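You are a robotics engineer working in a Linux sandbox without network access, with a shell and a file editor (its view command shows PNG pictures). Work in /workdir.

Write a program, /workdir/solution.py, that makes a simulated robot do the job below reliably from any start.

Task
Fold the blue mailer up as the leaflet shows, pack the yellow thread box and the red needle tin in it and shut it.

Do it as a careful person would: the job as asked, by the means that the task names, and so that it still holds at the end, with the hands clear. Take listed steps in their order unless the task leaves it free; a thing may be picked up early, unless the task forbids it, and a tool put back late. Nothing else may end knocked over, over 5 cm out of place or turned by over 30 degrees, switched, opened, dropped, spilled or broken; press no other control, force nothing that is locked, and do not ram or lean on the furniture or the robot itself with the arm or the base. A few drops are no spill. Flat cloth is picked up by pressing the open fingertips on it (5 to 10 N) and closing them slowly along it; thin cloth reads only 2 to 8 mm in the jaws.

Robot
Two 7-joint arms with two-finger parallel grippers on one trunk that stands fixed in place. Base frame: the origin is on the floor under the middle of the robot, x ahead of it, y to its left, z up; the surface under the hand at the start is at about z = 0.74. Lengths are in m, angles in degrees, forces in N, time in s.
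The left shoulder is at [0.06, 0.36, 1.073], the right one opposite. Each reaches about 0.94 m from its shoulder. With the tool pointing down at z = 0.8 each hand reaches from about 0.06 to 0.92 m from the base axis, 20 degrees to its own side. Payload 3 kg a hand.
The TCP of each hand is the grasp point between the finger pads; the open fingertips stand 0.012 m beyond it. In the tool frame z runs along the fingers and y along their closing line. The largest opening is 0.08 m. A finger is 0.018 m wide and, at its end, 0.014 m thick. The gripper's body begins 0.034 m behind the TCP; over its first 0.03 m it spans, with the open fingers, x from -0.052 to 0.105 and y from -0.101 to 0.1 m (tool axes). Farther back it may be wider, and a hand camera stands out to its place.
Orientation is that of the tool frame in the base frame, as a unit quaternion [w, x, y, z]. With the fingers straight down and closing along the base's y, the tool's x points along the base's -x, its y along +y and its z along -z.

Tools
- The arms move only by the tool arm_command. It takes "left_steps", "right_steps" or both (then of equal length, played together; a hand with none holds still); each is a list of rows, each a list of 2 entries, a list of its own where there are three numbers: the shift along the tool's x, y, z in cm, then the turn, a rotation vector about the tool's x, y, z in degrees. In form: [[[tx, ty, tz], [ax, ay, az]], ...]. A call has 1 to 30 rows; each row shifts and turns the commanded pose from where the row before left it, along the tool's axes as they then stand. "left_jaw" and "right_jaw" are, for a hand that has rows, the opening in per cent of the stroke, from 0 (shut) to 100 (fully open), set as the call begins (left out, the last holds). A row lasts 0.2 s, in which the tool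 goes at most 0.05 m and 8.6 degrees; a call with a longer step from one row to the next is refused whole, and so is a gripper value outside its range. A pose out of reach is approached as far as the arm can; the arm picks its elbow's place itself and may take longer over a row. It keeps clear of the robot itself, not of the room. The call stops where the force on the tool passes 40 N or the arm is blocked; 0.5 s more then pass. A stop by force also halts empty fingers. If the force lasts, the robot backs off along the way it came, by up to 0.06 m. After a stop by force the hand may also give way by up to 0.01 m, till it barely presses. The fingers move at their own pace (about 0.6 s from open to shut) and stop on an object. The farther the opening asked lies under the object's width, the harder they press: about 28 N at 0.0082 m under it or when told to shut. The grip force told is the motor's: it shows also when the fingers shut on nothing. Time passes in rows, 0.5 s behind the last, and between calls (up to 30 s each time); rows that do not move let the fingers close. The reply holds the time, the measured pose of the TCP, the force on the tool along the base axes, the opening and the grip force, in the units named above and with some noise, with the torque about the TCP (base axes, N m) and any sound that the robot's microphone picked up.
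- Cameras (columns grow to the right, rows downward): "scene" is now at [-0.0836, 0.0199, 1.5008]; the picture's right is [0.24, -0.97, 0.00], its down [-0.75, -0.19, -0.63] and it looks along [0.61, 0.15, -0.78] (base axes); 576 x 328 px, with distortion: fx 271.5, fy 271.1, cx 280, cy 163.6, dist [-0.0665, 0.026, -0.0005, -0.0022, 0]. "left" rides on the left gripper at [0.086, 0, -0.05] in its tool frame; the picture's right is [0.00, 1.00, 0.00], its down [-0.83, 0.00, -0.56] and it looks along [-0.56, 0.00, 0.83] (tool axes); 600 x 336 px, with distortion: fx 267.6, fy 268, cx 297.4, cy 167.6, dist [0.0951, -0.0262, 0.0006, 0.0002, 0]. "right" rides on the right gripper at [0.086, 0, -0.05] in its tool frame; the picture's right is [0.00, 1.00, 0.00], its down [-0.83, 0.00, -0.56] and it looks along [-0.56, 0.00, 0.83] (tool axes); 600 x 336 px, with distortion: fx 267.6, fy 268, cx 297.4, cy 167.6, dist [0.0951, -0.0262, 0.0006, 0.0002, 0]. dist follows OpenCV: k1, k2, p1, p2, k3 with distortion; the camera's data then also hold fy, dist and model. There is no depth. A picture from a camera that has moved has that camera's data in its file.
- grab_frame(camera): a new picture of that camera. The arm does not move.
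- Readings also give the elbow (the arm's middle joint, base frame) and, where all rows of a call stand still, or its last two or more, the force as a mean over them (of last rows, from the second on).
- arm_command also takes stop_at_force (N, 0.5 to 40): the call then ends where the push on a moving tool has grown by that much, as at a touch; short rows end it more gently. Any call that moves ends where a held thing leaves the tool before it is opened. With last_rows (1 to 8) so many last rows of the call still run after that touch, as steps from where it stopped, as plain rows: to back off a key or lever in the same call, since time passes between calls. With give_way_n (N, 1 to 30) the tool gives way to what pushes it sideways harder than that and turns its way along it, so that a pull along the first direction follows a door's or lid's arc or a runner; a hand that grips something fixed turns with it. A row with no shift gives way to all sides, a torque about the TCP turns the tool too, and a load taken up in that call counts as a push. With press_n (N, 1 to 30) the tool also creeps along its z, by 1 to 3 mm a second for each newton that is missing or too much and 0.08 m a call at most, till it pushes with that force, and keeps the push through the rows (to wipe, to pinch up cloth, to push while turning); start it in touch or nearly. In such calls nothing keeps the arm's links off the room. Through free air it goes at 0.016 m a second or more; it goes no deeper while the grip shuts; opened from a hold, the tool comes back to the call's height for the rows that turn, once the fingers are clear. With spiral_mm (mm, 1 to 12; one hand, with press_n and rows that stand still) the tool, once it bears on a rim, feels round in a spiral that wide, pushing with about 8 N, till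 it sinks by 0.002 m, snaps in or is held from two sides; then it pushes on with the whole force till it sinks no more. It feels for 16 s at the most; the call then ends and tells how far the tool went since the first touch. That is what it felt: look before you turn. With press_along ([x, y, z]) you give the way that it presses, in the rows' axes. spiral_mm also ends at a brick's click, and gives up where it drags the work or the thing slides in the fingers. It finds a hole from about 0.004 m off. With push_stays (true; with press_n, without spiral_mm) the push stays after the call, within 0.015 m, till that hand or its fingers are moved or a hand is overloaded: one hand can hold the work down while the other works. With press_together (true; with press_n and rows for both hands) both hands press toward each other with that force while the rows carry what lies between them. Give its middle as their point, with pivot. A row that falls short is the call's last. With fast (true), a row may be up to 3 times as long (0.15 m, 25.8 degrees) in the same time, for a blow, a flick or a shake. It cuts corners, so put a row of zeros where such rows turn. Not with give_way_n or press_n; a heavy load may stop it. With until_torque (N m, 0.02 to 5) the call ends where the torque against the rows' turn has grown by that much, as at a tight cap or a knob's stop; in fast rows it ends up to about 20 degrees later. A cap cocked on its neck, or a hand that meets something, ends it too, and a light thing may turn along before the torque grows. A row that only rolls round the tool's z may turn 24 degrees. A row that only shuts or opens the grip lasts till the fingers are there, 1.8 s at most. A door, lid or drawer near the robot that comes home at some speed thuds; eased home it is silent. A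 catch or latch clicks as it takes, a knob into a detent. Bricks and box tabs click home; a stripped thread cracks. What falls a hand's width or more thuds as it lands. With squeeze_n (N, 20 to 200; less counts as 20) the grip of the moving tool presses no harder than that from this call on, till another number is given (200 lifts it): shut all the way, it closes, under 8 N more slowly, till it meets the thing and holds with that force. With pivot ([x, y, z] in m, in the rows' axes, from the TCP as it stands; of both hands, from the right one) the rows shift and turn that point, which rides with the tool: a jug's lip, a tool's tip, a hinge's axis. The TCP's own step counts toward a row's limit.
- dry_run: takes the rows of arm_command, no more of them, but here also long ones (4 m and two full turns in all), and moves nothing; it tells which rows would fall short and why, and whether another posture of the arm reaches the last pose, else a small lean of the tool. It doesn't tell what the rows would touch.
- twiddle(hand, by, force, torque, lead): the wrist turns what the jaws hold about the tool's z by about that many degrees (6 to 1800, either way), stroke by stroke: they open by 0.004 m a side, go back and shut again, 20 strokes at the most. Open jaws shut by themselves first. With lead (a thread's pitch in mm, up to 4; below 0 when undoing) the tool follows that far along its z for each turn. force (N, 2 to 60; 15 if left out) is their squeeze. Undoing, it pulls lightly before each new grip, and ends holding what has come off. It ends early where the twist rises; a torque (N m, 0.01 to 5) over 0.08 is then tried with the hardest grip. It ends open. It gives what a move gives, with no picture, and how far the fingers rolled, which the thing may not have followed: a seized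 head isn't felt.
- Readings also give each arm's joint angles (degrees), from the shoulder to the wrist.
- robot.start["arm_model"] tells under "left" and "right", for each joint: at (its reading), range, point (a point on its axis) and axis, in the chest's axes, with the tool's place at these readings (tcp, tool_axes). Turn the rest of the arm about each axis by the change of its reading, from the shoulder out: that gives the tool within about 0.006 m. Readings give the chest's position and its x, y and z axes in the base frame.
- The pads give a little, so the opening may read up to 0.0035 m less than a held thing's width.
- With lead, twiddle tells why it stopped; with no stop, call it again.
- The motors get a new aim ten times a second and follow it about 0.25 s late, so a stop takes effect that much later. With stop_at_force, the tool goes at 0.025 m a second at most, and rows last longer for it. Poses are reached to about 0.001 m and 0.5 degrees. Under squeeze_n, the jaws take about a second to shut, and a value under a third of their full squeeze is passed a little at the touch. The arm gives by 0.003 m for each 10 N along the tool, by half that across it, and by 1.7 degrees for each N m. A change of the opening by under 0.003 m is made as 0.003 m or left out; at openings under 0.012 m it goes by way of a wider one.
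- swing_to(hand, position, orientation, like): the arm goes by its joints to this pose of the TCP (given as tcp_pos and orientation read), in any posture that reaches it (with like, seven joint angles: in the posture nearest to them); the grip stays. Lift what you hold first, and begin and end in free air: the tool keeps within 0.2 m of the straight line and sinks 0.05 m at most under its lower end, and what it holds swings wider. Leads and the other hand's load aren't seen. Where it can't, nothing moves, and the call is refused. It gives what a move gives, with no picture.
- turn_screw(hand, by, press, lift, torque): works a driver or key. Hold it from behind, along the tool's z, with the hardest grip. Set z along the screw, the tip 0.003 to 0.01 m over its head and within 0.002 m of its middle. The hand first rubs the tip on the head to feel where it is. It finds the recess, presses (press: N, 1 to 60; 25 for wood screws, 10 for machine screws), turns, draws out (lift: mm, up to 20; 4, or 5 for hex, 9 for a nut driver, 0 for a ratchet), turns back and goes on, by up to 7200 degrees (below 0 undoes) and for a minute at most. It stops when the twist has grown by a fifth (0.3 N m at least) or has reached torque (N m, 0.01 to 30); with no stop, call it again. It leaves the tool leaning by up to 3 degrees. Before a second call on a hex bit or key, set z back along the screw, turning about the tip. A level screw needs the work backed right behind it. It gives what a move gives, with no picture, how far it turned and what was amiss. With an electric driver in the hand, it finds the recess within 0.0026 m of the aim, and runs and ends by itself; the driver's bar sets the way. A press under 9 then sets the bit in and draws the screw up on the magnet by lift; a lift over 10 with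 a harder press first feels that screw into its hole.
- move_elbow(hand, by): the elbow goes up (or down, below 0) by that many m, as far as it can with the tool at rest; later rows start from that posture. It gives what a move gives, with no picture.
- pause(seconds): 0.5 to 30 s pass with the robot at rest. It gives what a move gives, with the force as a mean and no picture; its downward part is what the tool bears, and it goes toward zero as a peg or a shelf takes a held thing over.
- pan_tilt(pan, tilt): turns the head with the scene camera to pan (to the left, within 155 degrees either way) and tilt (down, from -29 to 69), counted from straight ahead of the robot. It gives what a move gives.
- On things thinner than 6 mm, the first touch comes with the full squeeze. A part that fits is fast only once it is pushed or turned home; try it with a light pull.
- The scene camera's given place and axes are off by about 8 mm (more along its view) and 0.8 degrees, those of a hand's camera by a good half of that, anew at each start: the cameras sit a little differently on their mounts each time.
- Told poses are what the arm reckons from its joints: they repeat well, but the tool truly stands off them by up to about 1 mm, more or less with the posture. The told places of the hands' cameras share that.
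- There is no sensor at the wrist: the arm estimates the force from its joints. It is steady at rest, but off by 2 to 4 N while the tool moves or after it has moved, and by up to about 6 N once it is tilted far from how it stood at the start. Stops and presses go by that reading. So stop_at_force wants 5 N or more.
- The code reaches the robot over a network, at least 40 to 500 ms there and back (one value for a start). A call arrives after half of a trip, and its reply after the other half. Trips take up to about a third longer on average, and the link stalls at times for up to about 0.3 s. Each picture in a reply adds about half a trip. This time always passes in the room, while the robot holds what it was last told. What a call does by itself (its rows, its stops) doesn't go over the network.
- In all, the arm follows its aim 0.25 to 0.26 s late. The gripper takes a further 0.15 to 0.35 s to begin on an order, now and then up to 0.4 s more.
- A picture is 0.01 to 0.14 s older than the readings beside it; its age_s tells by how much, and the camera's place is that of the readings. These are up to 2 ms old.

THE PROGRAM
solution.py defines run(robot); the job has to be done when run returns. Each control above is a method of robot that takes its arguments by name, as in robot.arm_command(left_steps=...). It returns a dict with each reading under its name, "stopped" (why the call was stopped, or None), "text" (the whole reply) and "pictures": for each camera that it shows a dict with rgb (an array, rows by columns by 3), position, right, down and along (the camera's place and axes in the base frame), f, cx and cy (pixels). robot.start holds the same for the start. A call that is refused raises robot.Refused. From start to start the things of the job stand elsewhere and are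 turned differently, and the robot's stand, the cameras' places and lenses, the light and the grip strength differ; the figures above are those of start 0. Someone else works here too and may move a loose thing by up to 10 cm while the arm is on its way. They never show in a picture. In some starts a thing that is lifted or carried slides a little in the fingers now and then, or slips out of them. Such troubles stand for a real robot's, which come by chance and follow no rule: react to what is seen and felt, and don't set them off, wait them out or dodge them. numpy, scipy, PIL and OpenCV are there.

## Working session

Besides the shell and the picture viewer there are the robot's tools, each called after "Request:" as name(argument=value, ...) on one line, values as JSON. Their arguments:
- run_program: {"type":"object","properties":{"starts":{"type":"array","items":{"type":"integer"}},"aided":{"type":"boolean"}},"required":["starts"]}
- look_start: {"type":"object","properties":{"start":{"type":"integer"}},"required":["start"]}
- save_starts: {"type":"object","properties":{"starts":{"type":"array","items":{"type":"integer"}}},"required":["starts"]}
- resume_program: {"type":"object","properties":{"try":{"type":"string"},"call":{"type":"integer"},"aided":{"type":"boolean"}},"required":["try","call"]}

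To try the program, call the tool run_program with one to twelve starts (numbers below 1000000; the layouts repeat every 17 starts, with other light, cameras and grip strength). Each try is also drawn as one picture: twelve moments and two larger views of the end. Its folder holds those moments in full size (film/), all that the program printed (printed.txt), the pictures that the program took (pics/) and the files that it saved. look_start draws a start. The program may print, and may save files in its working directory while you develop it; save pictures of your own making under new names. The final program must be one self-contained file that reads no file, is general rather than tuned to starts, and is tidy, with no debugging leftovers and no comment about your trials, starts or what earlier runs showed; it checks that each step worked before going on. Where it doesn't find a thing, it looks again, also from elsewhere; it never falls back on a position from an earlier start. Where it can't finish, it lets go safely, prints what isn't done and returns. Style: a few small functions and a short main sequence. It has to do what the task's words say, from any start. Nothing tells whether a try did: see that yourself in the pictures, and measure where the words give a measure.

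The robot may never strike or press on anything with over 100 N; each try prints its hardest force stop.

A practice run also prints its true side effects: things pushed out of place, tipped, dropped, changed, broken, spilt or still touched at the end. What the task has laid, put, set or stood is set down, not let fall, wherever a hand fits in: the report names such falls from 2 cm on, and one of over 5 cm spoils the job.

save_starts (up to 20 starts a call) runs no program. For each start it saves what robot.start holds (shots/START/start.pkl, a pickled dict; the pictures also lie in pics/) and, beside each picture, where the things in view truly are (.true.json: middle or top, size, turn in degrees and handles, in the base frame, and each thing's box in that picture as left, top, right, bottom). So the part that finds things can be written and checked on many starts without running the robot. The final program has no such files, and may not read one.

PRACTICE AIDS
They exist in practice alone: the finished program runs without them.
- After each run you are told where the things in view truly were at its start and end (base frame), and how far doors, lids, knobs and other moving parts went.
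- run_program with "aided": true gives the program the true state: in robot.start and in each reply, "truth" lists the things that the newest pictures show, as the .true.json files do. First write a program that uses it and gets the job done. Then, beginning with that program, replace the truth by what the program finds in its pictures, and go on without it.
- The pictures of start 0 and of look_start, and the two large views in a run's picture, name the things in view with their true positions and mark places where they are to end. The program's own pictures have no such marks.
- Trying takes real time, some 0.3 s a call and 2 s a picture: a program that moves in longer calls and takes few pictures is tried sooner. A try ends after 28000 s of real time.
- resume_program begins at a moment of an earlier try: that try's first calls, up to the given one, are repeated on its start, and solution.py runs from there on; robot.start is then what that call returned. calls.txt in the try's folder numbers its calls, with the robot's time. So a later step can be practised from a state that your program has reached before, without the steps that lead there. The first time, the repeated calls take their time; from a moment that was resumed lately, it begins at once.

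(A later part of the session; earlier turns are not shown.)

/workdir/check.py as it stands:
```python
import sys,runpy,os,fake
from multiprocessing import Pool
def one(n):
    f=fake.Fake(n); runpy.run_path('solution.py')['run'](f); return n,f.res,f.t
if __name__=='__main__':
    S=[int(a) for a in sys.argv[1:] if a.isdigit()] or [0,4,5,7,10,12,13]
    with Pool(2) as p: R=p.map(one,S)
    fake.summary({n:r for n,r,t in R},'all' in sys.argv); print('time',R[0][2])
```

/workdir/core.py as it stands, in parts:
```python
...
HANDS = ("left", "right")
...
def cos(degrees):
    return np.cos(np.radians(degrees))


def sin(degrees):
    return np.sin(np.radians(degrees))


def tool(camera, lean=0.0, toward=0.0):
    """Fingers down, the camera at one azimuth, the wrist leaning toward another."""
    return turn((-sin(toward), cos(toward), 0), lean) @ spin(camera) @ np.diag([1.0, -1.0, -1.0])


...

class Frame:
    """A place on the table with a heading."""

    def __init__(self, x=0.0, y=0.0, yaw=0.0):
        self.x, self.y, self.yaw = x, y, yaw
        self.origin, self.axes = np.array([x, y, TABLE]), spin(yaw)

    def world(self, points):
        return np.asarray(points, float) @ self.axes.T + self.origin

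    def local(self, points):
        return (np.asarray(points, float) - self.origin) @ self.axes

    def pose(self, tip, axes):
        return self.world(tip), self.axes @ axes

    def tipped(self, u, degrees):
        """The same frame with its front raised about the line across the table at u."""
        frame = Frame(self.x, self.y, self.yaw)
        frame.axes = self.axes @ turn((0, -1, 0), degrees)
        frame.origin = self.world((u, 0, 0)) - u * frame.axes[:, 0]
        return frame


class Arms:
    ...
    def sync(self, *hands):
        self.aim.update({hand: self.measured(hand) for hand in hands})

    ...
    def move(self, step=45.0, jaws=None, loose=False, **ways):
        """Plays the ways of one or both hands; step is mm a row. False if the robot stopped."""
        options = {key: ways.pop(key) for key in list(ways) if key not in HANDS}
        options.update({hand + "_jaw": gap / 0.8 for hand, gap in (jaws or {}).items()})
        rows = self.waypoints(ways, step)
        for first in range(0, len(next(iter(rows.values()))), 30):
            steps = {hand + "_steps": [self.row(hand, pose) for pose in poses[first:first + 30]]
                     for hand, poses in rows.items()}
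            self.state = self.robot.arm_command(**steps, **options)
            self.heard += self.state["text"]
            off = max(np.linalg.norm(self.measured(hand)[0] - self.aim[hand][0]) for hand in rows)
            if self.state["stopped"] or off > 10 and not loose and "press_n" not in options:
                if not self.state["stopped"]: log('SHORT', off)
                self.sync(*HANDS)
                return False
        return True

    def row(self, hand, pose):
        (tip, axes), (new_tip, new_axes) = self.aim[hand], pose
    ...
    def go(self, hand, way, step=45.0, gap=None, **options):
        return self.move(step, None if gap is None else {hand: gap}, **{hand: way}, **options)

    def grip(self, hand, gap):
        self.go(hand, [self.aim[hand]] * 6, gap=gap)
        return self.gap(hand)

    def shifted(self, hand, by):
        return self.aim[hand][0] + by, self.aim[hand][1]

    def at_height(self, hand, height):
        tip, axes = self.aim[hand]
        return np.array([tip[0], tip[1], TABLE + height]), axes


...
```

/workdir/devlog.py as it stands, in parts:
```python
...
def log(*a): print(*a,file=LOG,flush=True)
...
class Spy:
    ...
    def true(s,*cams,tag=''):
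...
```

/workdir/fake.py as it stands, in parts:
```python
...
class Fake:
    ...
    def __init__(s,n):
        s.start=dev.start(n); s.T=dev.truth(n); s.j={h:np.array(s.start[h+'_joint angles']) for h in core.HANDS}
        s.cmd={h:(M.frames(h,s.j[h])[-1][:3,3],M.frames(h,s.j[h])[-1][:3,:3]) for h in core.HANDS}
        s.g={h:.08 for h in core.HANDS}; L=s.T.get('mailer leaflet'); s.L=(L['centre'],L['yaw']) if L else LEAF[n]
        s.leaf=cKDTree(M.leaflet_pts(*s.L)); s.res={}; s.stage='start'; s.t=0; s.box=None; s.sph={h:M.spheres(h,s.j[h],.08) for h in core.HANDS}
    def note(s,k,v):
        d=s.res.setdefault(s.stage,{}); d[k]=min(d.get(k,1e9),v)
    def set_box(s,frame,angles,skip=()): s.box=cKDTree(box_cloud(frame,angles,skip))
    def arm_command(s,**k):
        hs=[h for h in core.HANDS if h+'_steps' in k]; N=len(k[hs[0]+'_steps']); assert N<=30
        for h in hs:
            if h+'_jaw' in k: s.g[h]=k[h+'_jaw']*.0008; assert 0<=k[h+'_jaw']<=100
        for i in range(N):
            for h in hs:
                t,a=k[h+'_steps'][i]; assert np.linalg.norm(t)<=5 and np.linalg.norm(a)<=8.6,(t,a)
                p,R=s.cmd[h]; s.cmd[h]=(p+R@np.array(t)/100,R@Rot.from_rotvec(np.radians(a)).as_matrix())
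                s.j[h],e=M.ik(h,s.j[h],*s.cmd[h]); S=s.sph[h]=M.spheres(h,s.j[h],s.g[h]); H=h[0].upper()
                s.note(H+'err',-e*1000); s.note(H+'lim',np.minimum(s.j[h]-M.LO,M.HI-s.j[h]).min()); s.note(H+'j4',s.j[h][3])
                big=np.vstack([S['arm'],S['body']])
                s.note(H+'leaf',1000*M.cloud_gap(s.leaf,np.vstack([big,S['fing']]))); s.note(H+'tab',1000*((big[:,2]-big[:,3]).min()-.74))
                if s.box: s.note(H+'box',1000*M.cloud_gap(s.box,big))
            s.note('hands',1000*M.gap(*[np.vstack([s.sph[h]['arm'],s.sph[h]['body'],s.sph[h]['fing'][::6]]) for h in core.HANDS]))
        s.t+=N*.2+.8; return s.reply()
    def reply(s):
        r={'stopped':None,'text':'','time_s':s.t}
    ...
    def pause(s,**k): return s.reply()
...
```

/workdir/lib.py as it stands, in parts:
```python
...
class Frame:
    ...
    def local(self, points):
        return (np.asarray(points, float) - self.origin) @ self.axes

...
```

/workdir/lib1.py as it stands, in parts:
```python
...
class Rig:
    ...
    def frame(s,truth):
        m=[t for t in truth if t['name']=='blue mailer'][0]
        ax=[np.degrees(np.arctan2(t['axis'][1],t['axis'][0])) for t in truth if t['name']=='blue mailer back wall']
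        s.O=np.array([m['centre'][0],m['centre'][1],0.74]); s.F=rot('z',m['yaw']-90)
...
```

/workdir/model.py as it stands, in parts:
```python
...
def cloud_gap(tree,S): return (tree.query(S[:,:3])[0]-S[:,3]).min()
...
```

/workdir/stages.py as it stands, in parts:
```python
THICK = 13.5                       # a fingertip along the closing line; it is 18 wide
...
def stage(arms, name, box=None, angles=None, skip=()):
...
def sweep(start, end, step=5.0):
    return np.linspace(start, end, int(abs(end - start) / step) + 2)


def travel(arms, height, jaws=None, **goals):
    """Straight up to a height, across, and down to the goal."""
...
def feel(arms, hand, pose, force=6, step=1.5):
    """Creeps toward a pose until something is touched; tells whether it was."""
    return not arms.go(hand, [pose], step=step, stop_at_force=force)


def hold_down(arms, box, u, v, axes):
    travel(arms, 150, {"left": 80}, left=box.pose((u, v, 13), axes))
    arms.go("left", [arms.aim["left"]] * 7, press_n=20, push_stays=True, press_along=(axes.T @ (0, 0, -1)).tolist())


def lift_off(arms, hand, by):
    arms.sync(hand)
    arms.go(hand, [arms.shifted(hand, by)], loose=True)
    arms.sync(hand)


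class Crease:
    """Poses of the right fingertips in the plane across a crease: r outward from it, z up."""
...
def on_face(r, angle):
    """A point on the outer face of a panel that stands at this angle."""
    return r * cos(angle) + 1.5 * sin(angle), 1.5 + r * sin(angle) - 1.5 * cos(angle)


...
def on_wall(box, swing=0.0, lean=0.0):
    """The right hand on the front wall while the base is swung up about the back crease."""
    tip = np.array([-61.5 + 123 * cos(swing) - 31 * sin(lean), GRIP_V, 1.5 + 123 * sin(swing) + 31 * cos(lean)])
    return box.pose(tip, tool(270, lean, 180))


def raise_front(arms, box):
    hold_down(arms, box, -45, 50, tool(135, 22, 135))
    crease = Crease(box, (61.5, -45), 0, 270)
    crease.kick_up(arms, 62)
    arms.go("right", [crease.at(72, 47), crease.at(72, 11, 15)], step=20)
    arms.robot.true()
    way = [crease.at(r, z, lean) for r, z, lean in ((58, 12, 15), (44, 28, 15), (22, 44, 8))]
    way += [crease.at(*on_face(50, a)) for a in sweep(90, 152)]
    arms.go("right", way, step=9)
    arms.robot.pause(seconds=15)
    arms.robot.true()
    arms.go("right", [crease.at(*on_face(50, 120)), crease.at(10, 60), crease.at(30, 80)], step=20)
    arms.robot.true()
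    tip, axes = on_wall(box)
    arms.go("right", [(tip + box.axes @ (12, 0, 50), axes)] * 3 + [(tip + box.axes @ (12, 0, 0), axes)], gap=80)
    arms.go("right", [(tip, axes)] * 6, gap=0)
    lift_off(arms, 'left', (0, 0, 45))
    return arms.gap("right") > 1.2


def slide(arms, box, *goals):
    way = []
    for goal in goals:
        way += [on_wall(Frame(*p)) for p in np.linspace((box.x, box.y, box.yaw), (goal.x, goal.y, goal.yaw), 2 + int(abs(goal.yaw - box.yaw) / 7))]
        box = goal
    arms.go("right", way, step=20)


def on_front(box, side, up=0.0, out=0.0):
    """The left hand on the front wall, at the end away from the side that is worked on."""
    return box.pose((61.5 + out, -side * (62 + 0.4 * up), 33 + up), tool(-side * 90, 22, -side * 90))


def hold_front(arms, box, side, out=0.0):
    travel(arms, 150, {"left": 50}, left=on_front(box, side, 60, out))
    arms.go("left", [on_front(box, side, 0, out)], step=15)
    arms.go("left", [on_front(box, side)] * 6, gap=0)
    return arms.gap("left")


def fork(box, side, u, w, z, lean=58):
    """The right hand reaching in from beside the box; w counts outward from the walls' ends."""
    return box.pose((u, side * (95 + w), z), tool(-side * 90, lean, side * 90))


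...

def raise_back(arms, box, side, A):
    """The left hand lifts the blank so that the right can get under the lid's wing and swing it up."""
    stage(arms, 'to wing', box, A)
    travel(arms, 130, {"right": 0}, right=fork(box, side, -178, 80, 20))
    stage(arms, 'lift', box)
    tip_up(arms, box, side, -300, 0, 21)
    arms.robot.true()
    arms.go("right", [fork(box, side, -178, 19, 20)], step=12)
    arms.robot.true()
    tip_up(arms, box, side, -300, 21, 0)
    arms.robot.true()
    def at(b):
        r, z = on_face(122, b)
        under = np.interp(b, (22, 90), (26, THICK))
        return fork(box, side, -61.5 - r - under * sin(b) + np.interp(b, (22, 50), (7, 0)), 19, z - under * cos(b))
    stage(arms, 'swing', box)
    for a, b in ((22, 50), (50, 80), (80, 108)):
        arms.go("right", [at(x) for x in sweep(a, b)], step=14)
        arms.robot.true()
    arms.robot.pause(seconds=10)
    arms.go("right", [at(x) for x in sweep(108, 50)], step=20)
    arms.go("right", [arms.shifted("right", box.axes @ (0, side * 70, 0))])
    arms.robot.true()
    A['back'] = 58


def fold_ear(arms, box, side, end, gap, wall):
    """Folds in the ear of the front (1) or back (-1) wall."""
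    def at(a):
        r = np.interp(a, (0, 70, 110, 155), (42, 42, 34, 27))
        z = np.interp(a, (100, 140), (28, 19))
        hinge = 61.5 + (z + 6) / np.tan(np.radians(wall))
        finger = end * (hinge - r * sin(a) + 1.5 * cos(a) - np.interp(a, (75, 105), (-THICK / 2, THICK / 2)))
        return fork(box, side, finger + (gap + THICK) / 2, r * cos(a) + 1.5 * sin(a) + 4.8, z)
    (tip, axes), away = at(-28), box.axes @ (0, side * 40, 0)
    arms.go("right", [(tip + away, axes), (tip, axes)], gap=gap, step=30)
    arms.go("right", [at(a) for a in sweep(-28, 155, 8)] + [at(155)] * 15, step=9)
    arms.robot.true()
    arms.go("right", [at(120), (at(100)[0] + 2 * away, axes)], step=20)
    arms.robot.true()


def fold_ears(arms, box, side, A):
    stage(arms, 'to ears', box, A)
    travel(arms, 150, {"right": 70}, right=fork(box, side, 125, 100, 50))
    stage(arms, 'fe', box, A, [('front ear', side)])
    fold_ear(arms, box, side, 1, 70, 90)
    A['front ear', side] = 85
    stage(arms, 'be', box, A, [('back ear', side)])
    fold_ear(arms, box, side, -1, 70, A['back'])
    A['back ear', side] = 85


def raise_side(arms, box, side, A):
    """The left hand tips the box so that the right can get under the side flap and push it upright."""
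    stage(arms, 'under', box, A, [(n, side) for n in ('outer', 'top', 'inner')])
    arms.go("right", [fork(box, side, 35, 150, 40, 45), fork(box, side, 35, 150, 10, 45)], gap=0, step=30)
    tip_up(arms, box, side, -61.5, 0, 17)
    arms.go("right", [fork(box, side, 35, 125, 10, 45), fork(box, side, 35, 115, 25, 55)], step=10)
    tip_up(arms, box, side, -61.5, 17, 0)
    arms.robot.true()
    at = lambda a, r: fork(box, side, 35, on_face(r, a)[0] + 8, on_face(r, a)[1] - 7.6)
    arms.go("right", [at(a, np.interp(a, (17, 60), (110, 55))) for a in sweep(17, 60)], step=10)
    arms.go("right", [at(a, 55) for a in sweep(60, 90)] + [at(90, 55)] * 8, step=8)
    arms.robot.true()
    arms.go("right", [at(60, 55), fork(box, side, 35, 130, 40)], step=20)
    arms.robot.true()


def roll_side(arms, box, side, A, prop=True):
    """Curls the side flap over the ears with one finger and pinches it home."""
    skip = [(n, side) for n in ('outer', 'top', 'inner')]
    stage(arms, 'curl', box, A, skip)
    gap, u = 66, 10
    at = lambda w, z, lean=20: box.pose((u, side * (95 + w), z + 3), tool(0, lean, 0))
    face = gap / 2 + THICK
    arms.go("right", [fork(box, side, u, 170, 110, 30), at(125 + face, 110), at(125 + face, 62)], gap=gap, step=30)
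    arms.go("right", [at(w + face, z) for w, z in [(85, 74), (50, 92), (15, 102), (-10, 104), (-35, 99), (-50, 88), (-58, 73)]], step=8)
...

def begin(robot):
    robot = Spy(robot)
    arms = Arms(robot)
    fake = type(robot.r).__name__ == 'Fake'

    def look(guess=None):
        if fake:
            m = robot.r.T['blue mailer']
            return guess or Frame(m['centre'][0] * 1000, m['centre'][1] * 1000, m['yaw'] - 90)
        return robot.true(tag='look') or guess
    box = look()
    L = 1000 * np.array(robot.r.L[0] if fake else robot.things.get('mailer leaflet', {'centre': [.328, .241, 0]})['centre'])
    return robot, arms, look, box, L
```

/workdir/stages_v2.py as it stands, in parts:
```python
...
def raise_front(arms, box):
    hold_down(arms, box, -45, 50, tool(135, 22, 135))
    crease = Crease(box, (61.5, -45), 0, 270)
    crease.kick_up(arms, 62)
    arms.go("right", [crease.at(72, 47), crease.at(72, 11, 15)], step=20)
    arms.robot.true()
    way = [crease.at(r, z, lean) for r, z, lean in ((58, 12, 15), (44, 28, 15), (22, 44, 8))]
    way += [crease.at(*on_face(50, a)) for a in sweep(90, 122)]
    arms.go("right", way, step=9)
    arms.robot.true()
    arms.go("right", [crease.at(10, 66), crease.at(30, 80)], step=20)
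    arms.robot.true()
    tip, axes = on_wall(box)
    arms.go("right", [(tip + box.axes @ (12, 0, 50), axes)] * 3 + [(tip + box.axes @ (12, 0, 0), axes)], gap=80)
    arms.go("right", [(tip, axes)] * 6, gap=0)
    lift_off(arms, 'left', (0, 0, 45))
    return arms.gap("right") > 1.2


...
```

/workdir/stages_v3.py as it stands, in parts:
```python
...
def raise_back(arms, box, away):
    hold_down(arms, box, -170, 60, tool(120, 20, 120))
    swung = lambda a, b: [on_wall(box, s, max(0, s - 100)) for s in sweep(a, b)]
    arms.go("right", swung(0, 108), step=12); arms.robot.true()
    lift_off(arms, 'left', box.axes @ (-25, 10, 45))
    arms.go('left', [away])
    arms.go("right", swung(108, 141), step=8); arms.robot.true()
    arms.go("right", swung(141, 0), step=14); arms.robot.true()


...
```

View /workdir/pics/a.png

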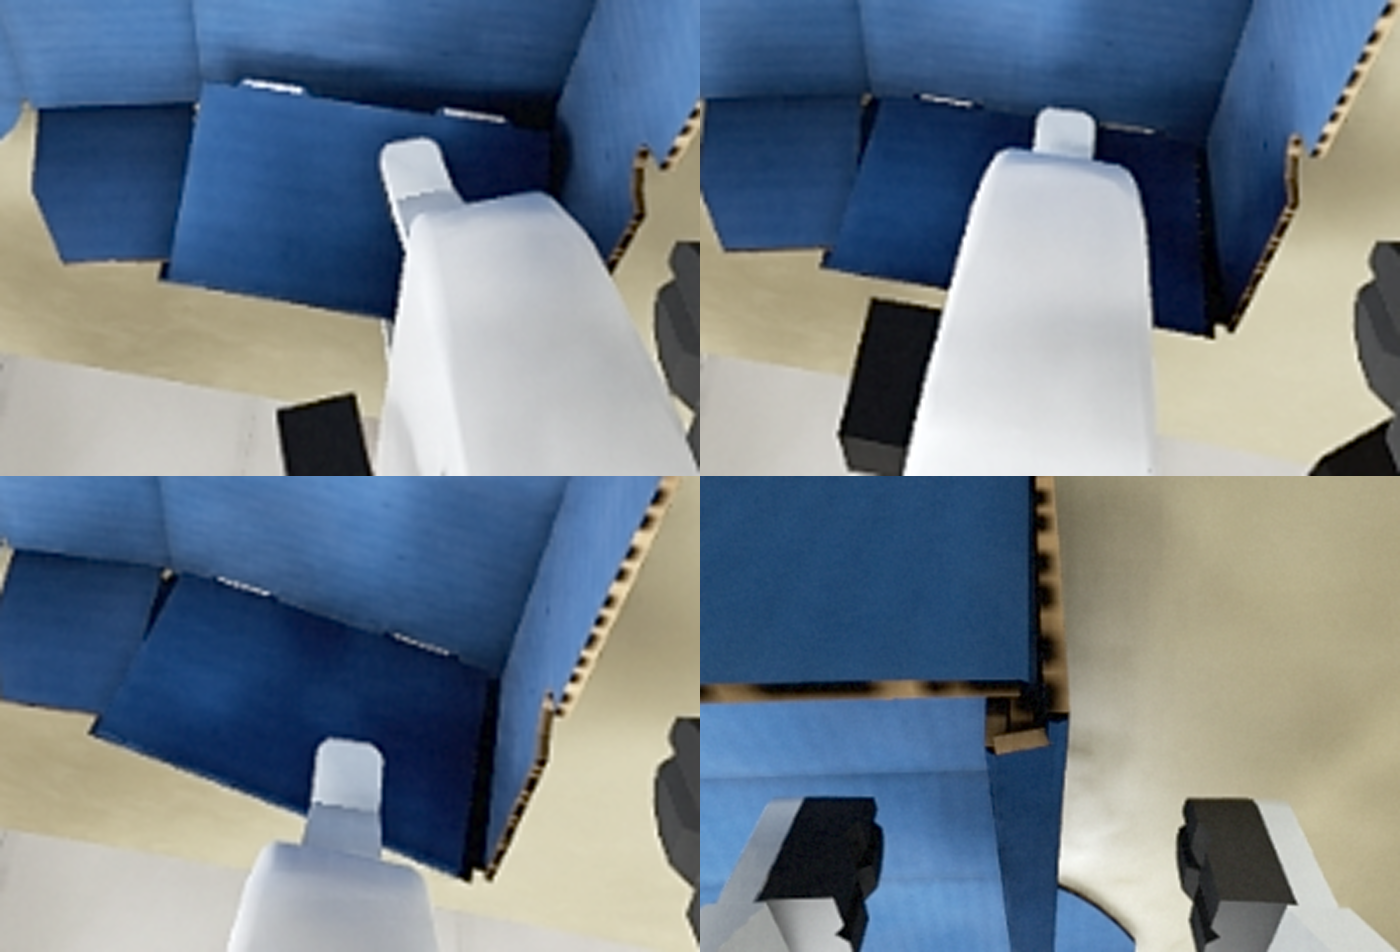

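```bash
cd /workdir
python3 - <<'E'
s=open('stages.py').read(); old=open('stages_v3.py').read()
# drop wing lift, restore flip
i=s.index('def raise_back'); j=s.index('def fold_ear(')
s=s[:i]+s[j:]
flip=old[old.index('def raise_back'):old.index('def on_front')].replace("step=8); arms.robot.true()\n","step=8); arms.robot.pause(seconds=15); arms.robot.true()\n")
s=s.replace('def on_front',flip+'def on_front')
s=s.replace("""for a in sweep(90, 152)]
    arms.go("right", way, step=9)
    arms.robot.pause(seconds=15)
    arms.robot.true()
    arms.go("right", [crease.at(*on_face(50, 120)), crease.at(10, 60), crease.at(30, 80)], step=20)""","""for a in sweep(90, 122)]
    arms.go("right", way, step=9)
    arms.robot.true()
    arms.go("right", [crease.at(10, 66), crease.at(30, 80)], step=20)""")
s=s.replace("def on_front",'''def overfold_front(arms, box):
    """Presses the front wall far over, so that it afterwards stands upright by itself."""
    hold_down(arms, box, 0, 195, tool(90, 20, 90))
    arms.grip("right", 70)
    crease = Crease(box, (61.5, 45), 0, 270)
    arms.go("right", [arms.at_height("right", 85), crease.at(50, 85)])
    arms.go("right", [crease.at(50, 85)] * 3 + [crease.at(50, 42), crease.at(22, 44)], gap=0, step=20)
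    arms.go("right", [crease.at(*on_face(50, a)) for a in sweep(90, 153)], step=9)
    arms.robot.pause(seconds=15)
    arms.robot.true()
    arms.go("right", [crease.at(*on_face(50, 120)), crease.at(10, 60), crease.at(30, 90), box.pose((90, -180, 150), tool(270))], step=30)
    lift_off(arms, "left", (0, 0, 45))
    arms.robot.true()


def on_front''',1)
s=s.replace("(110, 55)","(110, 88)").replace("[at(a, 55) for a in sweep(60, 90)] + [at(90, 55)] * 8","[at(a, 88) for a in sweep(60, 95)] + [at(95, 88)] * 8").replace("[at(60, 55), fork(box, side, 35, 130, 40)]","[at(60, 88), fork(box, side, 35, 140, 50)]")
i=s.index('def roll_side'); j=s.index('def begin')
s=s[:i]+'''def on_side(box, side, w=0.0, z=22.0, lean=0.0, u=6.0):
    """A hand astride a side wall."""
    return box.pose((u, side * (95 + w), z), tool(0, lean, 0))


def prop_lid(arms, box):
    """The left hand leaves the front wall and pushes the lid upright by its wing."""
    arms.grip('left', 40)
    axes = tool(90, 15, 50)
    top = lambda b, up=-22: box.pose((-61.5 + 38 - 167 * cos(b), 108, 167 * sin(b) + up), axes)
    arms.go('left', [on_front(box, -1, 60), box.pose((30, 130, 210), axes), top(64, 45), top(64)], gap=80, step=45)
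    arms.robot.true()
    arms.go('left', [top(x) for x in sweep(64, 93)], step=14); arms.robot.true()


def roll_side(arms, box, side, A):
    """Curls the side flap over the ears with one finger and pinches it home."""
    skip = [(n, side) for n in ('outer', 'top', 'inner')]
    stage(arms, 'curl%d' % side, box, A, skip)
    gap = 66
    face = gap / 2 + THICK
    at = lambda w, z, lean=20: on_side(box, side, w, z, lean)
    arms.go("right", [fork(box, side, 6, 170, 110, 30), at(125 + face, 113), at(125 + face, 65)], gap=gap, step=30)
    arms.go("right", [at(w + face, z) for w, z in [(85, 77), (50, 95), (15, 105), (-10, 107), (-35, 102), (-50, 91), (-58, 76)]], step=10)
    arms.robot.true()
    if side < 0:
        stage(arms, 'prop', box)
        prop_lid(arms, box)
        A['back'] = 90
    stage(arms, 'roll%d' % side, box, A, skip)
    arms.go("right", [at(-58 + face, 62, 10), at(-56 + face, 50, 0), at(-54 + face, 42, 0)], step=6); arms.robot.true()
    arms.go("right", [at(-8, 32, 0)], step=4, gap=46); arms.robot.true()
    arms.go("right", [at(-3, 23, 0)], step=3, gap=28); arms.robot.true()
    arms.go("right", [at(0, 23, 0)] * 10, gap=0); arms.robot.true()
    arms.go("right", [at(0, 23, 0)] * 4 + [at(0, 20, 0)], gap=14, step=2); arms.robot.true()
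    arms.go("right", [at(0, 20, 0)] * 8, gap=0); arms.robot.true()
    arms.go("right", [at(0, 20, 0)] * 4 + [at(0, 18, 0)], gap=20); arms.robot.true()
    arms.go("right", [at(0, 26, 0)] * 2); arms.robot.true()
    for n in ('outer', 'top', 'inner'):
        A[n, side] = 90


def carry(arms, hand, grasp, box, *goals):
    way = []
    for goal in goals:
        way += [grasp(Frame(*p)) for p in np.linspace((box.x, box.y, box.yaw), (goal.x, goal.y, goal.yaw), 2 + int(abs(goal.yaw - box.yaw) / 7))]
        box = goal
    arms.go(hand, way, step=20)


'''+s[j:]
s=s.replace("stage(arms, 'fe', ","stage(arms, 'fe%d' % side, ").replace("stage(arms, 'be', ","stage(arms, 'be%d' % side, ").replace("stage(arms, 'under', ","stage(arms, 'under%d' % side, ").replace("stage(arms, 'to ears', ","stage(arms, 'to ears%d' % side, ")
open('stages.py','w').write(s)
E
cat > exp.py <<'E'


def run(robot):
    robot, arms, look, box, L = begin(robot)
    fake = type(robot.r).__name__ == 'Fake'
    away = ((L[0] + 250, L[1] - 130, 1050), tool(120))
    if fake:
        box = Frame(690, L[1] - 390, 0)
        arms.move(left=[away], right=[on_wall(box)], jaws={'right': 3})
    A = dict(front=90, back=68)
    stage(arms, 'drag', box)
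    D = Frame(L[0] + 200, L[1] - 390, 0)
    slide(arms, box, D)
    box = look(D)
    stage(arms, 'overfold', box, A, ['front'])
    overfold_front(arms, box)
    box = look(box)
    stage(arms, 'handover', box, A)
    log('gap', hold_front(arms, box, -1))
    box = look(box)
    fold_ears(arms, box, -1, A)
    raise_side(arms, box, -1, A)
    roll_side(arms, box, -1, A)
    stage(arms, 'turn', box)
    arms.go('left', [arms.shifted('left', (0, 0, 70)), away])
    box = look(box)
    arms.go('right', [on_side(box, -1, z=26)] * 6, gap=0)
    C = Frame(L[0] + 290, L[1] - 390, -180)
    carry(arms, 'right', lambda b: on_side(b, -1, z=26), box, Frame(L[0] + 240, L[1] - 400, 0), C)
    arms.grip('right', 50)
    arms.go('right', [arms.at_height('right', 110), C.pose((90, 180, 150), tool(60))])
    box = look(C)
    stage(arms, 'hold2', box, A)
    log('gap', hold_front(arms, box, 1))
    box = look(box)
    fold_ears(arms, box, 1, A)
    raise_side(arms, box, 1, A)
    roll_side(arms, box, 1, A)
E
cat core.py devlog.py stages.py exp.py > solution.py; OMP_NUM_THREADS=1 python3 check.py 8 12
```

```text
start         
drag          
overfold       Lleaf=19(s8)
handover       Lleaf=30(s12) Lbox=7(s8)
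to ears-1     
fe-1           Rtab=8(s8) Rbox=7(s8)
be-1           Rtab=8(s8) Rbox=7(s8)
under-1        Lleaf=30(s12) Lbox=7(s8)
curl-1         hands=23(s8)
prop           Lleaf=30(s12) hands=23(s8)
roll-1         Rbox=-13(s12)
turn           hands=9(s12)
hold2          Lbox=6(s8)
to ears1      
fe1            Rtab=8(s8) Rbox=7(s8)
be1            Rtab=8(s8) Rbox=-2(s8)
under1         Rbox=-4(s8) Lerr=-5(s12) Lj4=31(s12) Lleaf=-4(s12) Lbox=-12(s8)
curl1          hands=23(s8)
roll1          hands=23(s8)
time 220.8000000000001
```

```bash
cd /workdir; python3 - <<'E'
s=open('fake.py').read()
s=s.replace("if s.box: s.note(H+'box',1000*M.cloud_gap(s.box,big))","""if s.box:
                    d,i=s.box.query(big[:,:3]); d=d-big[:,3]; m=d.argmin()
                    if d[m]*1000<s.res[s.stage].get(H+'box',1e9): s.where[s.stage,H]=(s.frame.local(1000*s.box.data[i[m]]).round(),((big[m,:3]-s.cmd[h][0])@s.cmd[h][1]*1000).round(),s.frame.local(1000*(s.cmd[h][0]+.012*s.cmd[h][1][:,2])).round())
                    s.note(H+'box',1000*d[m])""")
s=s.replace("skip=()): s.box=cKDTree","skip=()): s.frame=frame; s.box=cKDTree").replace("s.res={};","s.res={}; s.where={};")
open('fake.py','w').write(s)
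s=open('check.py').read()
s=s.replace("return n,f.res,f.t","""
    if 'where' in sys.argv:
        for k,w in f.where.items():
            if f.res[k[0]][k[1]+'box']<5: print(k,round(f.res[k[0]][k[1]+'box']),'box',w[0],'tool',w[1],'tip',w[2])
    return n,f.res,f.t""").replace("(f); \n","(f)\n")
open('check.py','w').write(s)
E
OMP_NUM_THREADS=1 python3 check.py 8 where | grep tip
```

```text
('roll-1', 'R') -8 box [-62. -77. 231.] tool [-101.    9. -207.] tip [  6. -90.  25.]
('be1', 'R') -2 box [-61. 140. 148.] tool [ 93.  -0. -66.] tip [-47. 135.  28.]
('under1', 'R') -4 box [-61. 135. 119.] tool [ 13.  93. -42.] tip [35. 96. 81.]
('under1', 'L') -12 box [ -62. -116.  167.] tool [   5.   75. -125.] tip [ 46. -62.  68.]
```

```bash
cd /workdir; python3 - <<'E'
s=open('stages.py').read()
s=s.replace("lean=0.0, u=6.0","lean=5.0, u=25.0").replace("fork(box, side, 6, 170","fork(box, side, 25, 170")
s=s.replace("50, 0), at(-54 + face, 42, 0)","50, 5), at(-54 + face, 42, 5)").replace("at(-8, 32, 0)","at(-8, 32, 5)").replace("at(-3, 23, 0)","at(-3, 24.5, 5)").replace("at(0, 23, 0)","at(0, 24.5, 5)").replace("at(0, 20, 0)","at(0, 21.5, 5)").replace("at(0, 18, 0)","at(0, 19.5, 5)").replace("at(0, 26, 0)","at(0, 28, 5)")
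s=s.replace("at(-28), box.axes","at(first), box.axes").replace("sweep(-28, 155, 8)","sweep(first, 152, 8)").replace("[at(155)] * 15","[at(152)] * 10").replace("    def at(a):\n        r = np.interp(a, (0, 70","    first = -25 if end > 0 else -14\n    def at(a):\n        r = np.interp(a, (0, 70")
s=s.replace("side, 1, 70, 90)","side, 1, 80, 90)").replace("side, -1, 70, A['back'])","side, -1, 80, A['back'])").replace('{"right": 70}, right=fork(box, side, 125','{"right": 80}, right=fork(box, side, 130')
s=s.replace("fork(box, side, 35,","fork(box, side, 80,").replace("150, 10, 45)], gap=0","150, 10, 45)], gap=80")
open('stages.py','w').write(s)
E
sed -i 's/z=26/z=28/g' exp.py
cat core.py devlog.py stages.py exp.py > solution.py; OMP_NUM_THREADS=1 python3 check.py 8 where
```

```text
('roll-1', 'R') -35 box [-62. -62. 240.] tool [-116.  -24. -207.] tip [ 25. -94.  19.]
('under1', 'L') -12 box [ -62. -116.  167.] tool [   5.   75. -125.] tip [ 46. -62.  68.]
start         
drag          
overfold       Lleaf=19(s8)
handover       Lbox=7(s8)
to ears-1     
fe-1           Rtab=8(s8) Rbox=8(s8)
be-1           Rtab=8(s8) Rbox=7(s8)
under-1        Lbox=7(s8)
curl-1         hands=21(s8)
prop           hands=21(s8)
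roll-1         Rbox=-35(s8)
turn          
hold2          Lbox=6(s8)
to ears1      
fe1            Rtab=8(s8) Rbox=9(s8)
be1            Rtab=8(s8) Rbox=7(s8)
under1         Lbox=-12(s8)
curl1          hands=21(s8)
roll1          Rbox=7(s8) hands=19(s8)
time 216.00000000000009
```

Request:
resume_program(try="027_start8", call=47, aided=true)

```text
start 8: the program ran to its end; ended at 294 s after 118 calls; force stops 7, the hardest at 59 N; side effects: none; picture: runs/040_start8/film.png
truly, at the start (base frame, m): blue mailer middle [0.589, -0.159, 0.741], turned 85.0 degrees; yellow thread box middle [0.545, 0.286, 0.754], turned 113.0 degrees; blue mailer inside top [0.585, -0.159, 0.743], turned 85.0 degrees; red needle tin middle [0.626, 0.325, 0.753], turned 120.0 degrees; mailer leaflet middle [0.328, 0.241, 0.873], turned 93.0 degrees; blue mailer front wall middle [0.681, -0.166, 0.741], turned to 0.0 degrees (shut 90.0, open 0.0); blue mailer back wall middle [0.496, -0.152, 0.741], turned to -0.0 degrees (shut 90.0, open 0.0); blue mailer left outer wall middle [0.578, -0.289, 0.741], turned to 0.0 degrees (shut 90.0, open 0.0); blue mailer left front ear middle [0.67, -0.288, 0.741], turned to -0.0 degrees (shut 90.0, open 0.0); blue mailer right outer wall middle [0.599, -0.029, 0.741], turned to 0.0 degrees (shut 90.0, open 0.0); blue mailer left wall top middle [0.576, -0.323, 0.741], turned to 0.0 degrees (shut 90.0, open 0.0); blue mailer left back ear middle [0.488, -0.274, 0.741], turned to 0.0 degrees (shut 90.0, open 0.0); posting tray middle [0.586, 0.305, 0.746], turned 116.0 degrees; blue mailer right front ear middle [0.69, -0.044, 0.741], turned to -0.0 degrees (shut 90.0, open 0.0); blue mailer right back ear middle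 [0.507, -0.03, 0.741], turned to 0.0 degrees (shut 90.0, open 0.0); blue mailer right wall top middle [0.602, 0.005, 0.741], turned to 0.0 degrees (shut 90.0, open 0.0)
truly, at the end (base frame, m): blue mailer middle [0.528, -0.102, 0.742], turned 38.0 degrees; yellow thread box middle [0.545, 0.286, 0.754], turned 113.0 degrees; blue mailer inside top [0.525, -0.099, 0.744], turned 38.0 degrees; red needle tin middle [0.626, 0.325, 0.753], turned 120.0 degrees; blue mailer right lid wing middle [0.54, 0.063, 0.849], turned to -0.1 degrees (shut 90.0, open 0.0); blue mailer right front ear middle [0.678, -0.096, 0.758], turned to -4.4 degrees (shut 90.0, open 0.0); blue mailer right back ear middle [0.578, 0.033, 0.768], turned to 0.0 degrees (shut 90.0, open 0.0); blue mailer front wall middle [0.581, -0.171, 0.76], turned to 33.2 degrees (shut 90.0, open 0.0); blue mailer lid middle [0.453, -0.005, 0.848], turned to -1.1 degrees (shut 90.0, open 0.0); blue mailer right outer wall middle [0.63, -0.022, 0.742], turned to 0.2 degrees (shut 90.0, open 0.0); blue mailer right wall top middle [0.658, -0.001, 0.742], turned to -0.0 degrees (shut 90.0, open 0.0); blue mailer back wall middle [0.48, -0.041, 0.769], turned to 61.5 degrees (shut 90.0, open 0.0); blue mailer right inner wall middle [0.685, 0.02, 0.742], turned to 0.0 degrees (shut 90.0, open 0.0); blue mailer tuck flap middle [0.426, 0.029, 0.924], turned to 0.0 degrees (shut 90.0, open 0.0); blue mailer left front ear middle [0.484, -0.245, 0.759], turned to -0.4 degrees (shut 90.0, open 0.0); blue mailer left lid wing middle [0.365, -0.073, 0.849], turned to -0.4 degrees (shut 90.0, open 0.0)
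truly, parts that move: blue mailer front wall turns from 90 (shut) to 0 (open) degrees: 0 at the start, 0 to 89.3 on the way, 33.2 at the end; blue mailer back wall turns from 90 (shut) to 0 (open) degrees: -0 at the start, -0 to 67.7 on the way, 61.5 at the end; blue mailer left outer wall turns from 90 (shut) to 0 (open) degrees: 0 at the start, 0 to 0.3 on the way, 0 at the end; blue mailer left front ear turns from 90 (shut) to 0 (open) degrees: -0 at the start, -0.4 to -0 on the way, -0.4 at the end; blue mailer right outer wall turns from 90 (shut) to 0 (open) degrees: 0 at the start, -0.2 to 0.7 on the way, 0.2 at the end; blue mailer left wall top turns from 90 (shut) to 0 (open) degrees: 0 at the start, 0 to 0 on the way, -0 at the end; blue mailer left back ear turns from 90 (shut) to 0 (open) degrees: 0 at the start, -1.4 to 0 on the way, -1.4 at the end; blue mailer right front ear turns from 90 (shut) to 0 (open) degrees: -0 at the start, -7 to -0 on the way, -4.4 at the end
```

```bash
cd /workdir; cat $(ls -d runs/* | tail -1)/log.txt
```

```text
  1 TRUE look [ 688. -152.    1.] dyaw 0 tilt 0 F=89 B=67 fe+=-7
== drag
  2   91s R -98.7,-51.5,31.7 f2,0,1 g2.9 
  3 TRUE look [-160.    1.    2.] dyaw 0 tilt 0 F=89 B=67 fe+=-7
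== overfold
  4   94s L 0.1,195.9,13.3 f-1,-2,0 g80.0 
  5   95s L 0.0,195.8,6.1 f-0,-1,2 g80.0 STOP row 3 (left hand): passed its limit at 45 N 
  6   98s R 61.4,-52.9,31.5 f2,0,-1 g70.2 
  7  100s R 125.0,45.1,85.2 f1,-0,0 g70.2 
  8  103s R 97.1,45.3,44.3 f1,1,-1 g0.0 
  9  106s R 31.5,44.8,25.2 f0,1,1 g0.0 
 11 TRUE  [-19.   3.   2.] dyaw -5 tilt 0 F=40 B=68 fe+=-4
 12  126s R 89.3,-179.8,150.3 f1,1,-1 g0.0 
 13  127s L -1.0,196.2,50.9 f1,-1,-1 g80.0 
 14 TRUE  [-19.   3.   2.] dyaw -5 tilt 0 F=40 B=68 fe+=-4
 15 TRUE look [-19.   3.   2.] dyaw -5 tilt 0 F=40 B=68 fe+=-4
== handover
 16  129s L 62.2,85.4,93.8 f1,-0,1 g49.9 
 17  131s L 62.3,61.5,33.5 f-1,0,2 g49.9 
 18  133s L 62.3,61.6,33.5 f-0,0,2 g0.0 
gap 0.0
 19 TRUE look [1.  0.1 1. ] dyaw 0 tilt 0 F=33 B=68 fe+=-3
== to ears-1
 20  141s R 130.4,-195.2,50.8 f-1,-1,0 g80.0 
== fe-1
 21  142s R 134.4,-136.9,28.0 f1,-0,0 g80.0 
 22  149s R 87.3,-76.1,18.9 f-1,-1,1 g80.0 
 23  150s R 87.3,-76.1,18.8 f-1,-0,1 g80.0 
 24 TRUE  [-13.1  11.9   2. ] dyaw 5 tilt 0 F=33 B=68 fe+=-4
 25  152s R 68.8,-174.8,27.5 f1,1,0 g80.0 
 26 TRUE  [-13.1  11.9   2. ] dyaw 5 tilt 0 F=33 B=68 fe+=-4
== be-1
 27  154s R -47.0,-141.3,26.3 f1,-0,0 g80.0 
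 28  161s R -3.5,-76.7,18.2 f1,0,-1 g80.0 
 29  162s R -3.5,-76.8,18.2 f1,-0,-1 g80.0 
 30 TRUE  [13.4 53.4  2. ] dyaw 17 tilt 0 F=33 B=68 fe+=-4
 31  164s R 12.4,-175.4,27.3 f0,0,-0 g80.0 
 32 TRUE  [13.4 53.4  2. ] dyaw 17 tilt 0 F=33 B=68 fe+=-4
== under-1
 33  166s R 81.5,-245.6,10.2 f0,0,1 g80.0 
 34  168s L 46.8,61.7,68.5 f1,-0,0 g0.0 
 35  170s R 81.0,-209.2,25.1 f-0,-1,-1 g80.0 
 36  172s L 61.4,61.1,34.1 f-0,-0,3 g0.0 
 37 TRUE  [13.4 53.4  2. ] dyaw 17 tilt 1 F=33 B=67 fe+=-4
 38  175s R 80.4,-148.2,69.5 f0,-2,-3 g80.0 
 39  179s R 80.3,-96.6,81.2 f2,-2,1 g80.0 
 40 TRUE  [13.4 53.4  2. ] dyaw 17 tilt 1 F=33 B=67 fe+=-4
 41  181s R 81.3,-235.5,49.6 f-1,-0,-0 g80.0 
 42 TRUE  [13.4 53.4  2. ] dyaw 17 tilt 1 F=33 B=67 fe+=-4
== curl-1
 43  188s R 25.1,-266.0,112.1 f-0,-0,-0 g66.0 
 44  192s R 26.2,-267.1,65.1 f1,1,0 g66.0 
 45  197s R 26.0,-83.6,75.5 f-0,1,0 g66.0 
 46 TRUE  [13.4 53.4  2. ] dyaw 17 tilt 1 F=33 B=67 fe+=-4
== prop
 47  199s L 62.1,61.1,33.6 f0,-2,2 g40.0 
 48  202s L -95.8,107.4,128.0 f-0,-0,1 g80.0 
 49 TRUE  [40.7 39.7 17. ] dyaw 9 tilt 14 F=33 B=65
 50  205s L -13.8,107.4,144.6 f-2,-1,2 g80.0 
 51 TRUE  [89.  14.8  6. ] dyaw 1 tilt 4 B=64
== roll-1
 52  208s R 25.3,-88.1,41.4 f1,1,-0 g66.0 
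 53 TRUE  [89.  14.8  5. ] dyaw 1 tilt 4 F=33 B=64
 54  209s R 25.7,-87.4,31.8 f0,1,-1 g46.0 
 55 TRUE  [89.  14.8  6. ] dyaw 1 tilt 4 F=33 B=64
 56  211s R 26.0,-92.6,23.9 f-0,0,0 g28.1 
 57 TRUE  [88.1 14.7  8. ] dyaw 1 tilt 6 B=64
 58  214s R 26.1,-95.4,23.8 f-0,1,-0 g0.0 
 59 TRUE  [88.1 14.7  7. ] dyaw 1 tilt 5 B=64
 60  216s R 26.3,-95.6,20.9 f0,1,-0 g13.9 
 61 TRUE  [88.1 14.7  8. ] dyaw 1 tilt 6 B=64
 62  219s R 26.2,-95.6,20.9 f-0,1,-0 g0.0 
 63 TRUE  [88.1 14.7  8. ] dyaw 1 tilt 6 B=64
 64  222s R 26.5,-95.4,18.4 f-0,1,-0 g19.9 
 65 TRUE  [87.1 13.6  8. ] dyaw 0 tilt 6 B=64
 66  223s R 25.9,-95.7,27.1 f1,1,-3 g19.9 
 67 TRUE  [87.1 13.6  6. ] dyaw 0 tilt 4 B=64
== turn
 68  225s L 46.2,263.3,310.2 f-1,-1,0 g80.0 
 69 TRUE look [87.1 13.6  5. ] dyaw 0 tilt 3 F=33 B=63
 70  228s R 112.8,-81.5,28.3 f-0,0,0 g0.0 
 71  234s R 74.2,101.1,27.7 f-1,-0,0 g0.0 
 72  236s R 74.2,100.9,27.5 f-1,0,-0 g50.3 
 73  239s R 34.0,-179.8,149.5 f1,1,-0 g50.3 
 74 TRUE look [13.9 47.4  2. ] dyaw -47 tilt 1 F=33 fe+=-4
== hold2
 75  243s L 13.2,-20.8,191.0 f0,-0,1 g49.9 
SHORT 127.25460097613116
 76  244s L 12.7,-21.0,190.7 f-0,-0,1 g49.9 
SHORT 170.0742479275986
 77  245s L 12.5,-21.1,190.4 f-0,-0,1 g0.0 
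SHORT 169.86864605497587
gap 0.0
 78 TRUE look [0. 0. 2.] dyaw 0 tilt 1 F=33 B=62 fe+=-4
== to ears1
 79  251s R 173.9,-103.7,149.2 f1,2,-0 g80.0 
SHORT 317.8052881504781
== fe1
 80  254s R 171.2,-58.9,132.9 f-4,8,-1 g80.0 STOP row 3 (right hand): passed its limit at 59 N  (hand on the other arm)
 81  255s R 169.0,-40.6,120.9 f-0,1,-1 g80.0 STOP row 6 (right hand): passed its limit at 47 N  (hand on the other arm)
 82 TRUE  [0. 0. 2.] dyaw 0 tilt 1 F=33 B=62 fe+=-4
 83  256s L -14.0,45.6,159.8 f-18,25,-11 g0.0 R 161.8,-24.7,106.1 f19,-26,12 g80.0 
SHORT 234.09308588667832
 84 TRUE  [0. 0. 2.] dyaw 0 tilt 1 F=33 B=62 fe+=-4
== be1
 85  258s L -13.6,45.4,160.0 f-18,25,-11 g0.0 R 162.1,-24.3,106.6 f18,-26,12 g80.0 
SHORT 267.1424489769594
 86  258s L -13.6,45.4,160.0 f-18,25,-11 g0.0 R 162.0,-24.3,106.6 f18,-26,12 g80.0 
SHORT 267.04694422480105
 87 TRUE  [0. 0. 2.] dyaw 0 tilt 1 F=33 B=62 fe+=-4
 88  260s L -13.6,45.4,160.0 f-18,25,-11 g0.0 R 162.0,-24.3,106.6 f18,-26,12 g80.0 
SHORT 254.07134934254807
 89 TRUE  [0. 0. 2.] dyaw 0 tilt 1 F=33 B=62 fe+=-4
== under1
 90  261s L -13.6,45.4,160.0 f-17,25,-11 g0.0 R 162.0,-24.3,106.6 f18,-26,12 g80.0 
SHORT 297.60741986002085
 91  261s L -13.6,45.4,160.0 f-18,25,-11 g0.0 R 162.0,-24.3,106.6 f18,-26,12 g80.0 
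SHORT 153.89104718053196
 92  262s L -13.6,45.4,160.0 f-18,25,-11 g0.0 R 162.0,-24.3,106.6 f18,-26,12 g80.0 
SHORT 261.2911915631348
 93  263s L -9.8,41.4,152.2 f-0,1,-2 g10.0 STOP row 2 (left hand): passed its limit at 51 N  (hand on the other arm)
 94 TRUE  [0. 0. 2.] dyaw 0 tilt 1 F=33 B=62 fe+=-4
 95  265s R 154.6,8.7,94.8 f-2,2,0 g80.0 STOP row 6 (left hand): passed its limit at 48 N  (hand on the other arm)
 96  268s R 145.2,35.1,88.3 f-4,4,-2 g80.0 STOP row 6 (right hand): passed its limit at 48 N  (hand on the other arm)
 97 TRUE  [0. 0. 2.] dyaw 0 tilt 1 F=33 B=62 fe+=-4
 98  269s R 139.7,55.6,84.0 f-2,2,-2 g80.0 STOP row 3 (right hand): passed its limit at 45 N  (hand on the other arm)
 99 TRUE  [0. 0. 2.] dyaw 0 tilt 1 F=33 B=62 fe+=-4
== curl1
100  271s L -43.9,114.2,130.3 f-11,15,2 g0.0 R 138.3,73.3,86.1 f14,-15,-4 g66.0 
SHORT 224.9789182439674
101  272s L -44.0,114.1,130.3 f-11,15,2 g0.0 R 138.3,73.3,86.1 f14,-15,-4 g66.0 
SHORT 132.96254792737415
102 TRUE  [0. 0. 2.] dyaw 0 tilt 1 F=33 B=62 fe+=-4
== roll1
103  273s L -44.0,114.1,130.3 f-11,15,2 g0.0 R 138.3,73.3,86.1 f14,-15,-4 g66.0 
SHORT 122.43891243252268
104 TRUE  [0. 0. 2.] dyaw 0 tilt 1 F=33 B=62 fe+=-4
105  274s L -44.0,114.4,130.4 f-11,15,2 g0.0 R 138.0,73.8,86.2 f14,-15,-3 g46.0 
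SHORT 118.15889710381082
106 TRUE  [0. 0. 2.] dyaw 0 tilt 1 F=33 B=62 fe+=-4
107  281s L -43.8,114.2,130.5 f-10,15,3 g0.0 R 138.4,73.4,86.2 f13,-15,-4 g28.1 
SHORT 89.02231693818467
108 TRUE  [0. 0. 2.] dyaw 0 tilt 1 F=33 B=62 fe+=-4
109  283s L -43.9,114.2,130.4 f-11,15,2 g0.0 R 138.2,73.0,86.2 f13,-14,-3 g0.0 
SHORT 130.7709196551323
110 TRUE  [0. 0. 2.] dyaw 0 tilt 1 F=33 B=62 fe+=-4
111  290s L -44.1,114.3,130.5 f-11,15,3 g0.0 R 137.9,73.7,86.2 f14,-14,-2 g13.9 
SHORT 59.140829773892534
112 TRUE  [0. 0. 2.] dyaw 0 tilt 1 F=33 B=62 fe+=-4
113  291s L -44.0,114.0,130.4 f-11,15,3 g0.0 R 138.2,73.5,86.1 f13,-13,-2 g0.0 
SHORT 132.11921137271628
114 TRUE  [0. 0. 2.] dyaw 0 tilt 1 F=33 B=62 fe+=-4
115  293s L -44.0,114.1,130.4 f-11,15,3 g0.0 R 137.9,73.3,86.2 f13,-13,-2 g19.9 
SHORT 132.8998896217438
116 TRUE  [0. 0. 2.] dyaw 0 tilt 1 F=33 B=62 fe+=-4
117  294s L -44.0,114.1,130.4 f-12,15,3 g0.0 R 137.9,73.3,86.2 f13,-13,-2 g19.9 
SHORT 128.84422379152622
118 TRUE  [0. 0. 2.] dyaw 0 tilt 1 F=33 B=62 fe+=-4
```

```bash
cd /workdir
python3 - <<'E'
s=open('core.py').read()
s=s.replace("""                if not self.state["stopped"]: log('SHORT', off)
                self.sync(*HANDS)
                return False
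""","""                self.sync(*HANDS)
                if "stop_at_force" in options and self.state["stopped"]:
                    return False
                raise Trouble(self.state["stopped"] or "a hand fell %.0f mm short" % off)
""").replace("class Frame:","class Trouble(Exception):\n    \"\"\"A step did not go as planned.\"\"\"\n\n\nclass Frame:")
open('core.py','w').write(s)
s=open('stages.py').read()
s=s.replace('''    travel(arms, 150, {"left": 80}, left=box.pose((u, v, 13), axes))
''','''    travel(arms, 150, {"left": 80}, left=box.pose((u, v, 12), axes))
    feel(arms, "left", box.pose((u, v, 1), axes), step=1.0)
''')
s=s.replace('''    arms.go("right", [arms.at_height("right", 85), crease.at(50, 85)])
    arms.go("right", [crease.at(50, 85)] * 3 + [crease.at(50, 42), crease.at(22, 44)], gap=0, step=20)
    arms.go("right", [crease.at(*on_face(50, a)) for a in sweep(90, 153)], step=9)
''','''    arms.go("right", [arms.at_height("right", 85), crease.at(72, 85)])
    arms.go("right", [crease.at(72, 85)] * 3 + [crease.at(72, 14, 15)], gap=0, step=20)
    way = [crease.at(r, z, lean) for r, z, lean in ((58, 14, 15), (44, 28, 15), (22, 44, 8))]
    arms.go("right", way + [crease.at(*on_face(50, a)) for a in sweep(90, 153)], step=9)
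''')
s=s.replace("lean=5.0, u=25.0","lean=14.0, u=38.0").replace("fork(box, side, 25, 170","fork(box, side, 38, 170")
i=s.index('    arms.go("right", [at(-58 + face, 62, 10)'); j=s.index("    for n in ('outer', 'top', 'inner'):\n        A[n")
s=s[:i]+'''    at = lambda w, z: on_side(box, side, w, z)
    arms.go("right", [at(-58 + face, 62), at(-56 + face, 50), at(-54 + face, 42)], step=6); arms.robot.true()
    arms.go("right", [at(-8, 33)], step=4, gap=46); arms.robot.true()
    arms.go("right", [at(-3, 27)], step=3, gap=28); arms.robot.true()
    arms.go("right", [at(0, 27)] * 10, gap=0); arms.robot.true()
    arms.go("right", [at(0, 27)] * 4 + [at(0, 23)], gap=14, step=2); arms.robot.true()
    arms.go("right", [at(0, 23)] * 8, gap=0); arms.robot.true()
    arms.go("right", [at(0, 23)] * 4 + [at(0, 21.5)], gap=20); arms.robot.true()
    arms.go("right", [at(0, 30)] * 2); arms.robot.true()
'''+s[j:]
s+='''

def run(robot):
    try:
        experiment(robot)
    except Trouble as trouble:
        log('TROUBLE', trouble)
'''
open('stages.py','w').write(s)
E
sed -i 's/z=28/z=30/g; s/^def run/def experiment/' exp.py
cat core.py devlog.py stages.py exp.py > solution.py; OMP_NUM_THREADS=1 python3 check.py 8 4 where | grep -e tip -e roll -e curl
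```

```text
('roll-1', 'R') 0 box [ 62. -95.  64.] tool [ 13.  -0. -42.] tip [ 38. -95.  22.]
('under1', 'L') -13 box [ -62. -111.  167.] tool [  -3.   73. -126.] tip [ 46. -62.  68.]
('roll1', 'R') 0 box [62. 12. 64.] tool [ 13.  84. -42.] tip [38. 95. 22.]
('roll-1', 'R') -3 box [-62. -62. 240.] tool [-114.  -34. -207.] tip [ 38. -94.  21.]
('under1', 'L') -12 box [ -62. -116.  167.] tool [   5.   75. -125.] tip [ 46. -62.  68.]
('roll1', 'R') -1 box [62. 76. 64.] tool [ 13.  19. -42.] tip [38. 94. 21.]
curl-1         hands=21(s8)
roll-1         Rbox=-3(s8)
curl1          hands=21(s8)
roll1          Rbox=-1(s8) hands=16(s4)
```

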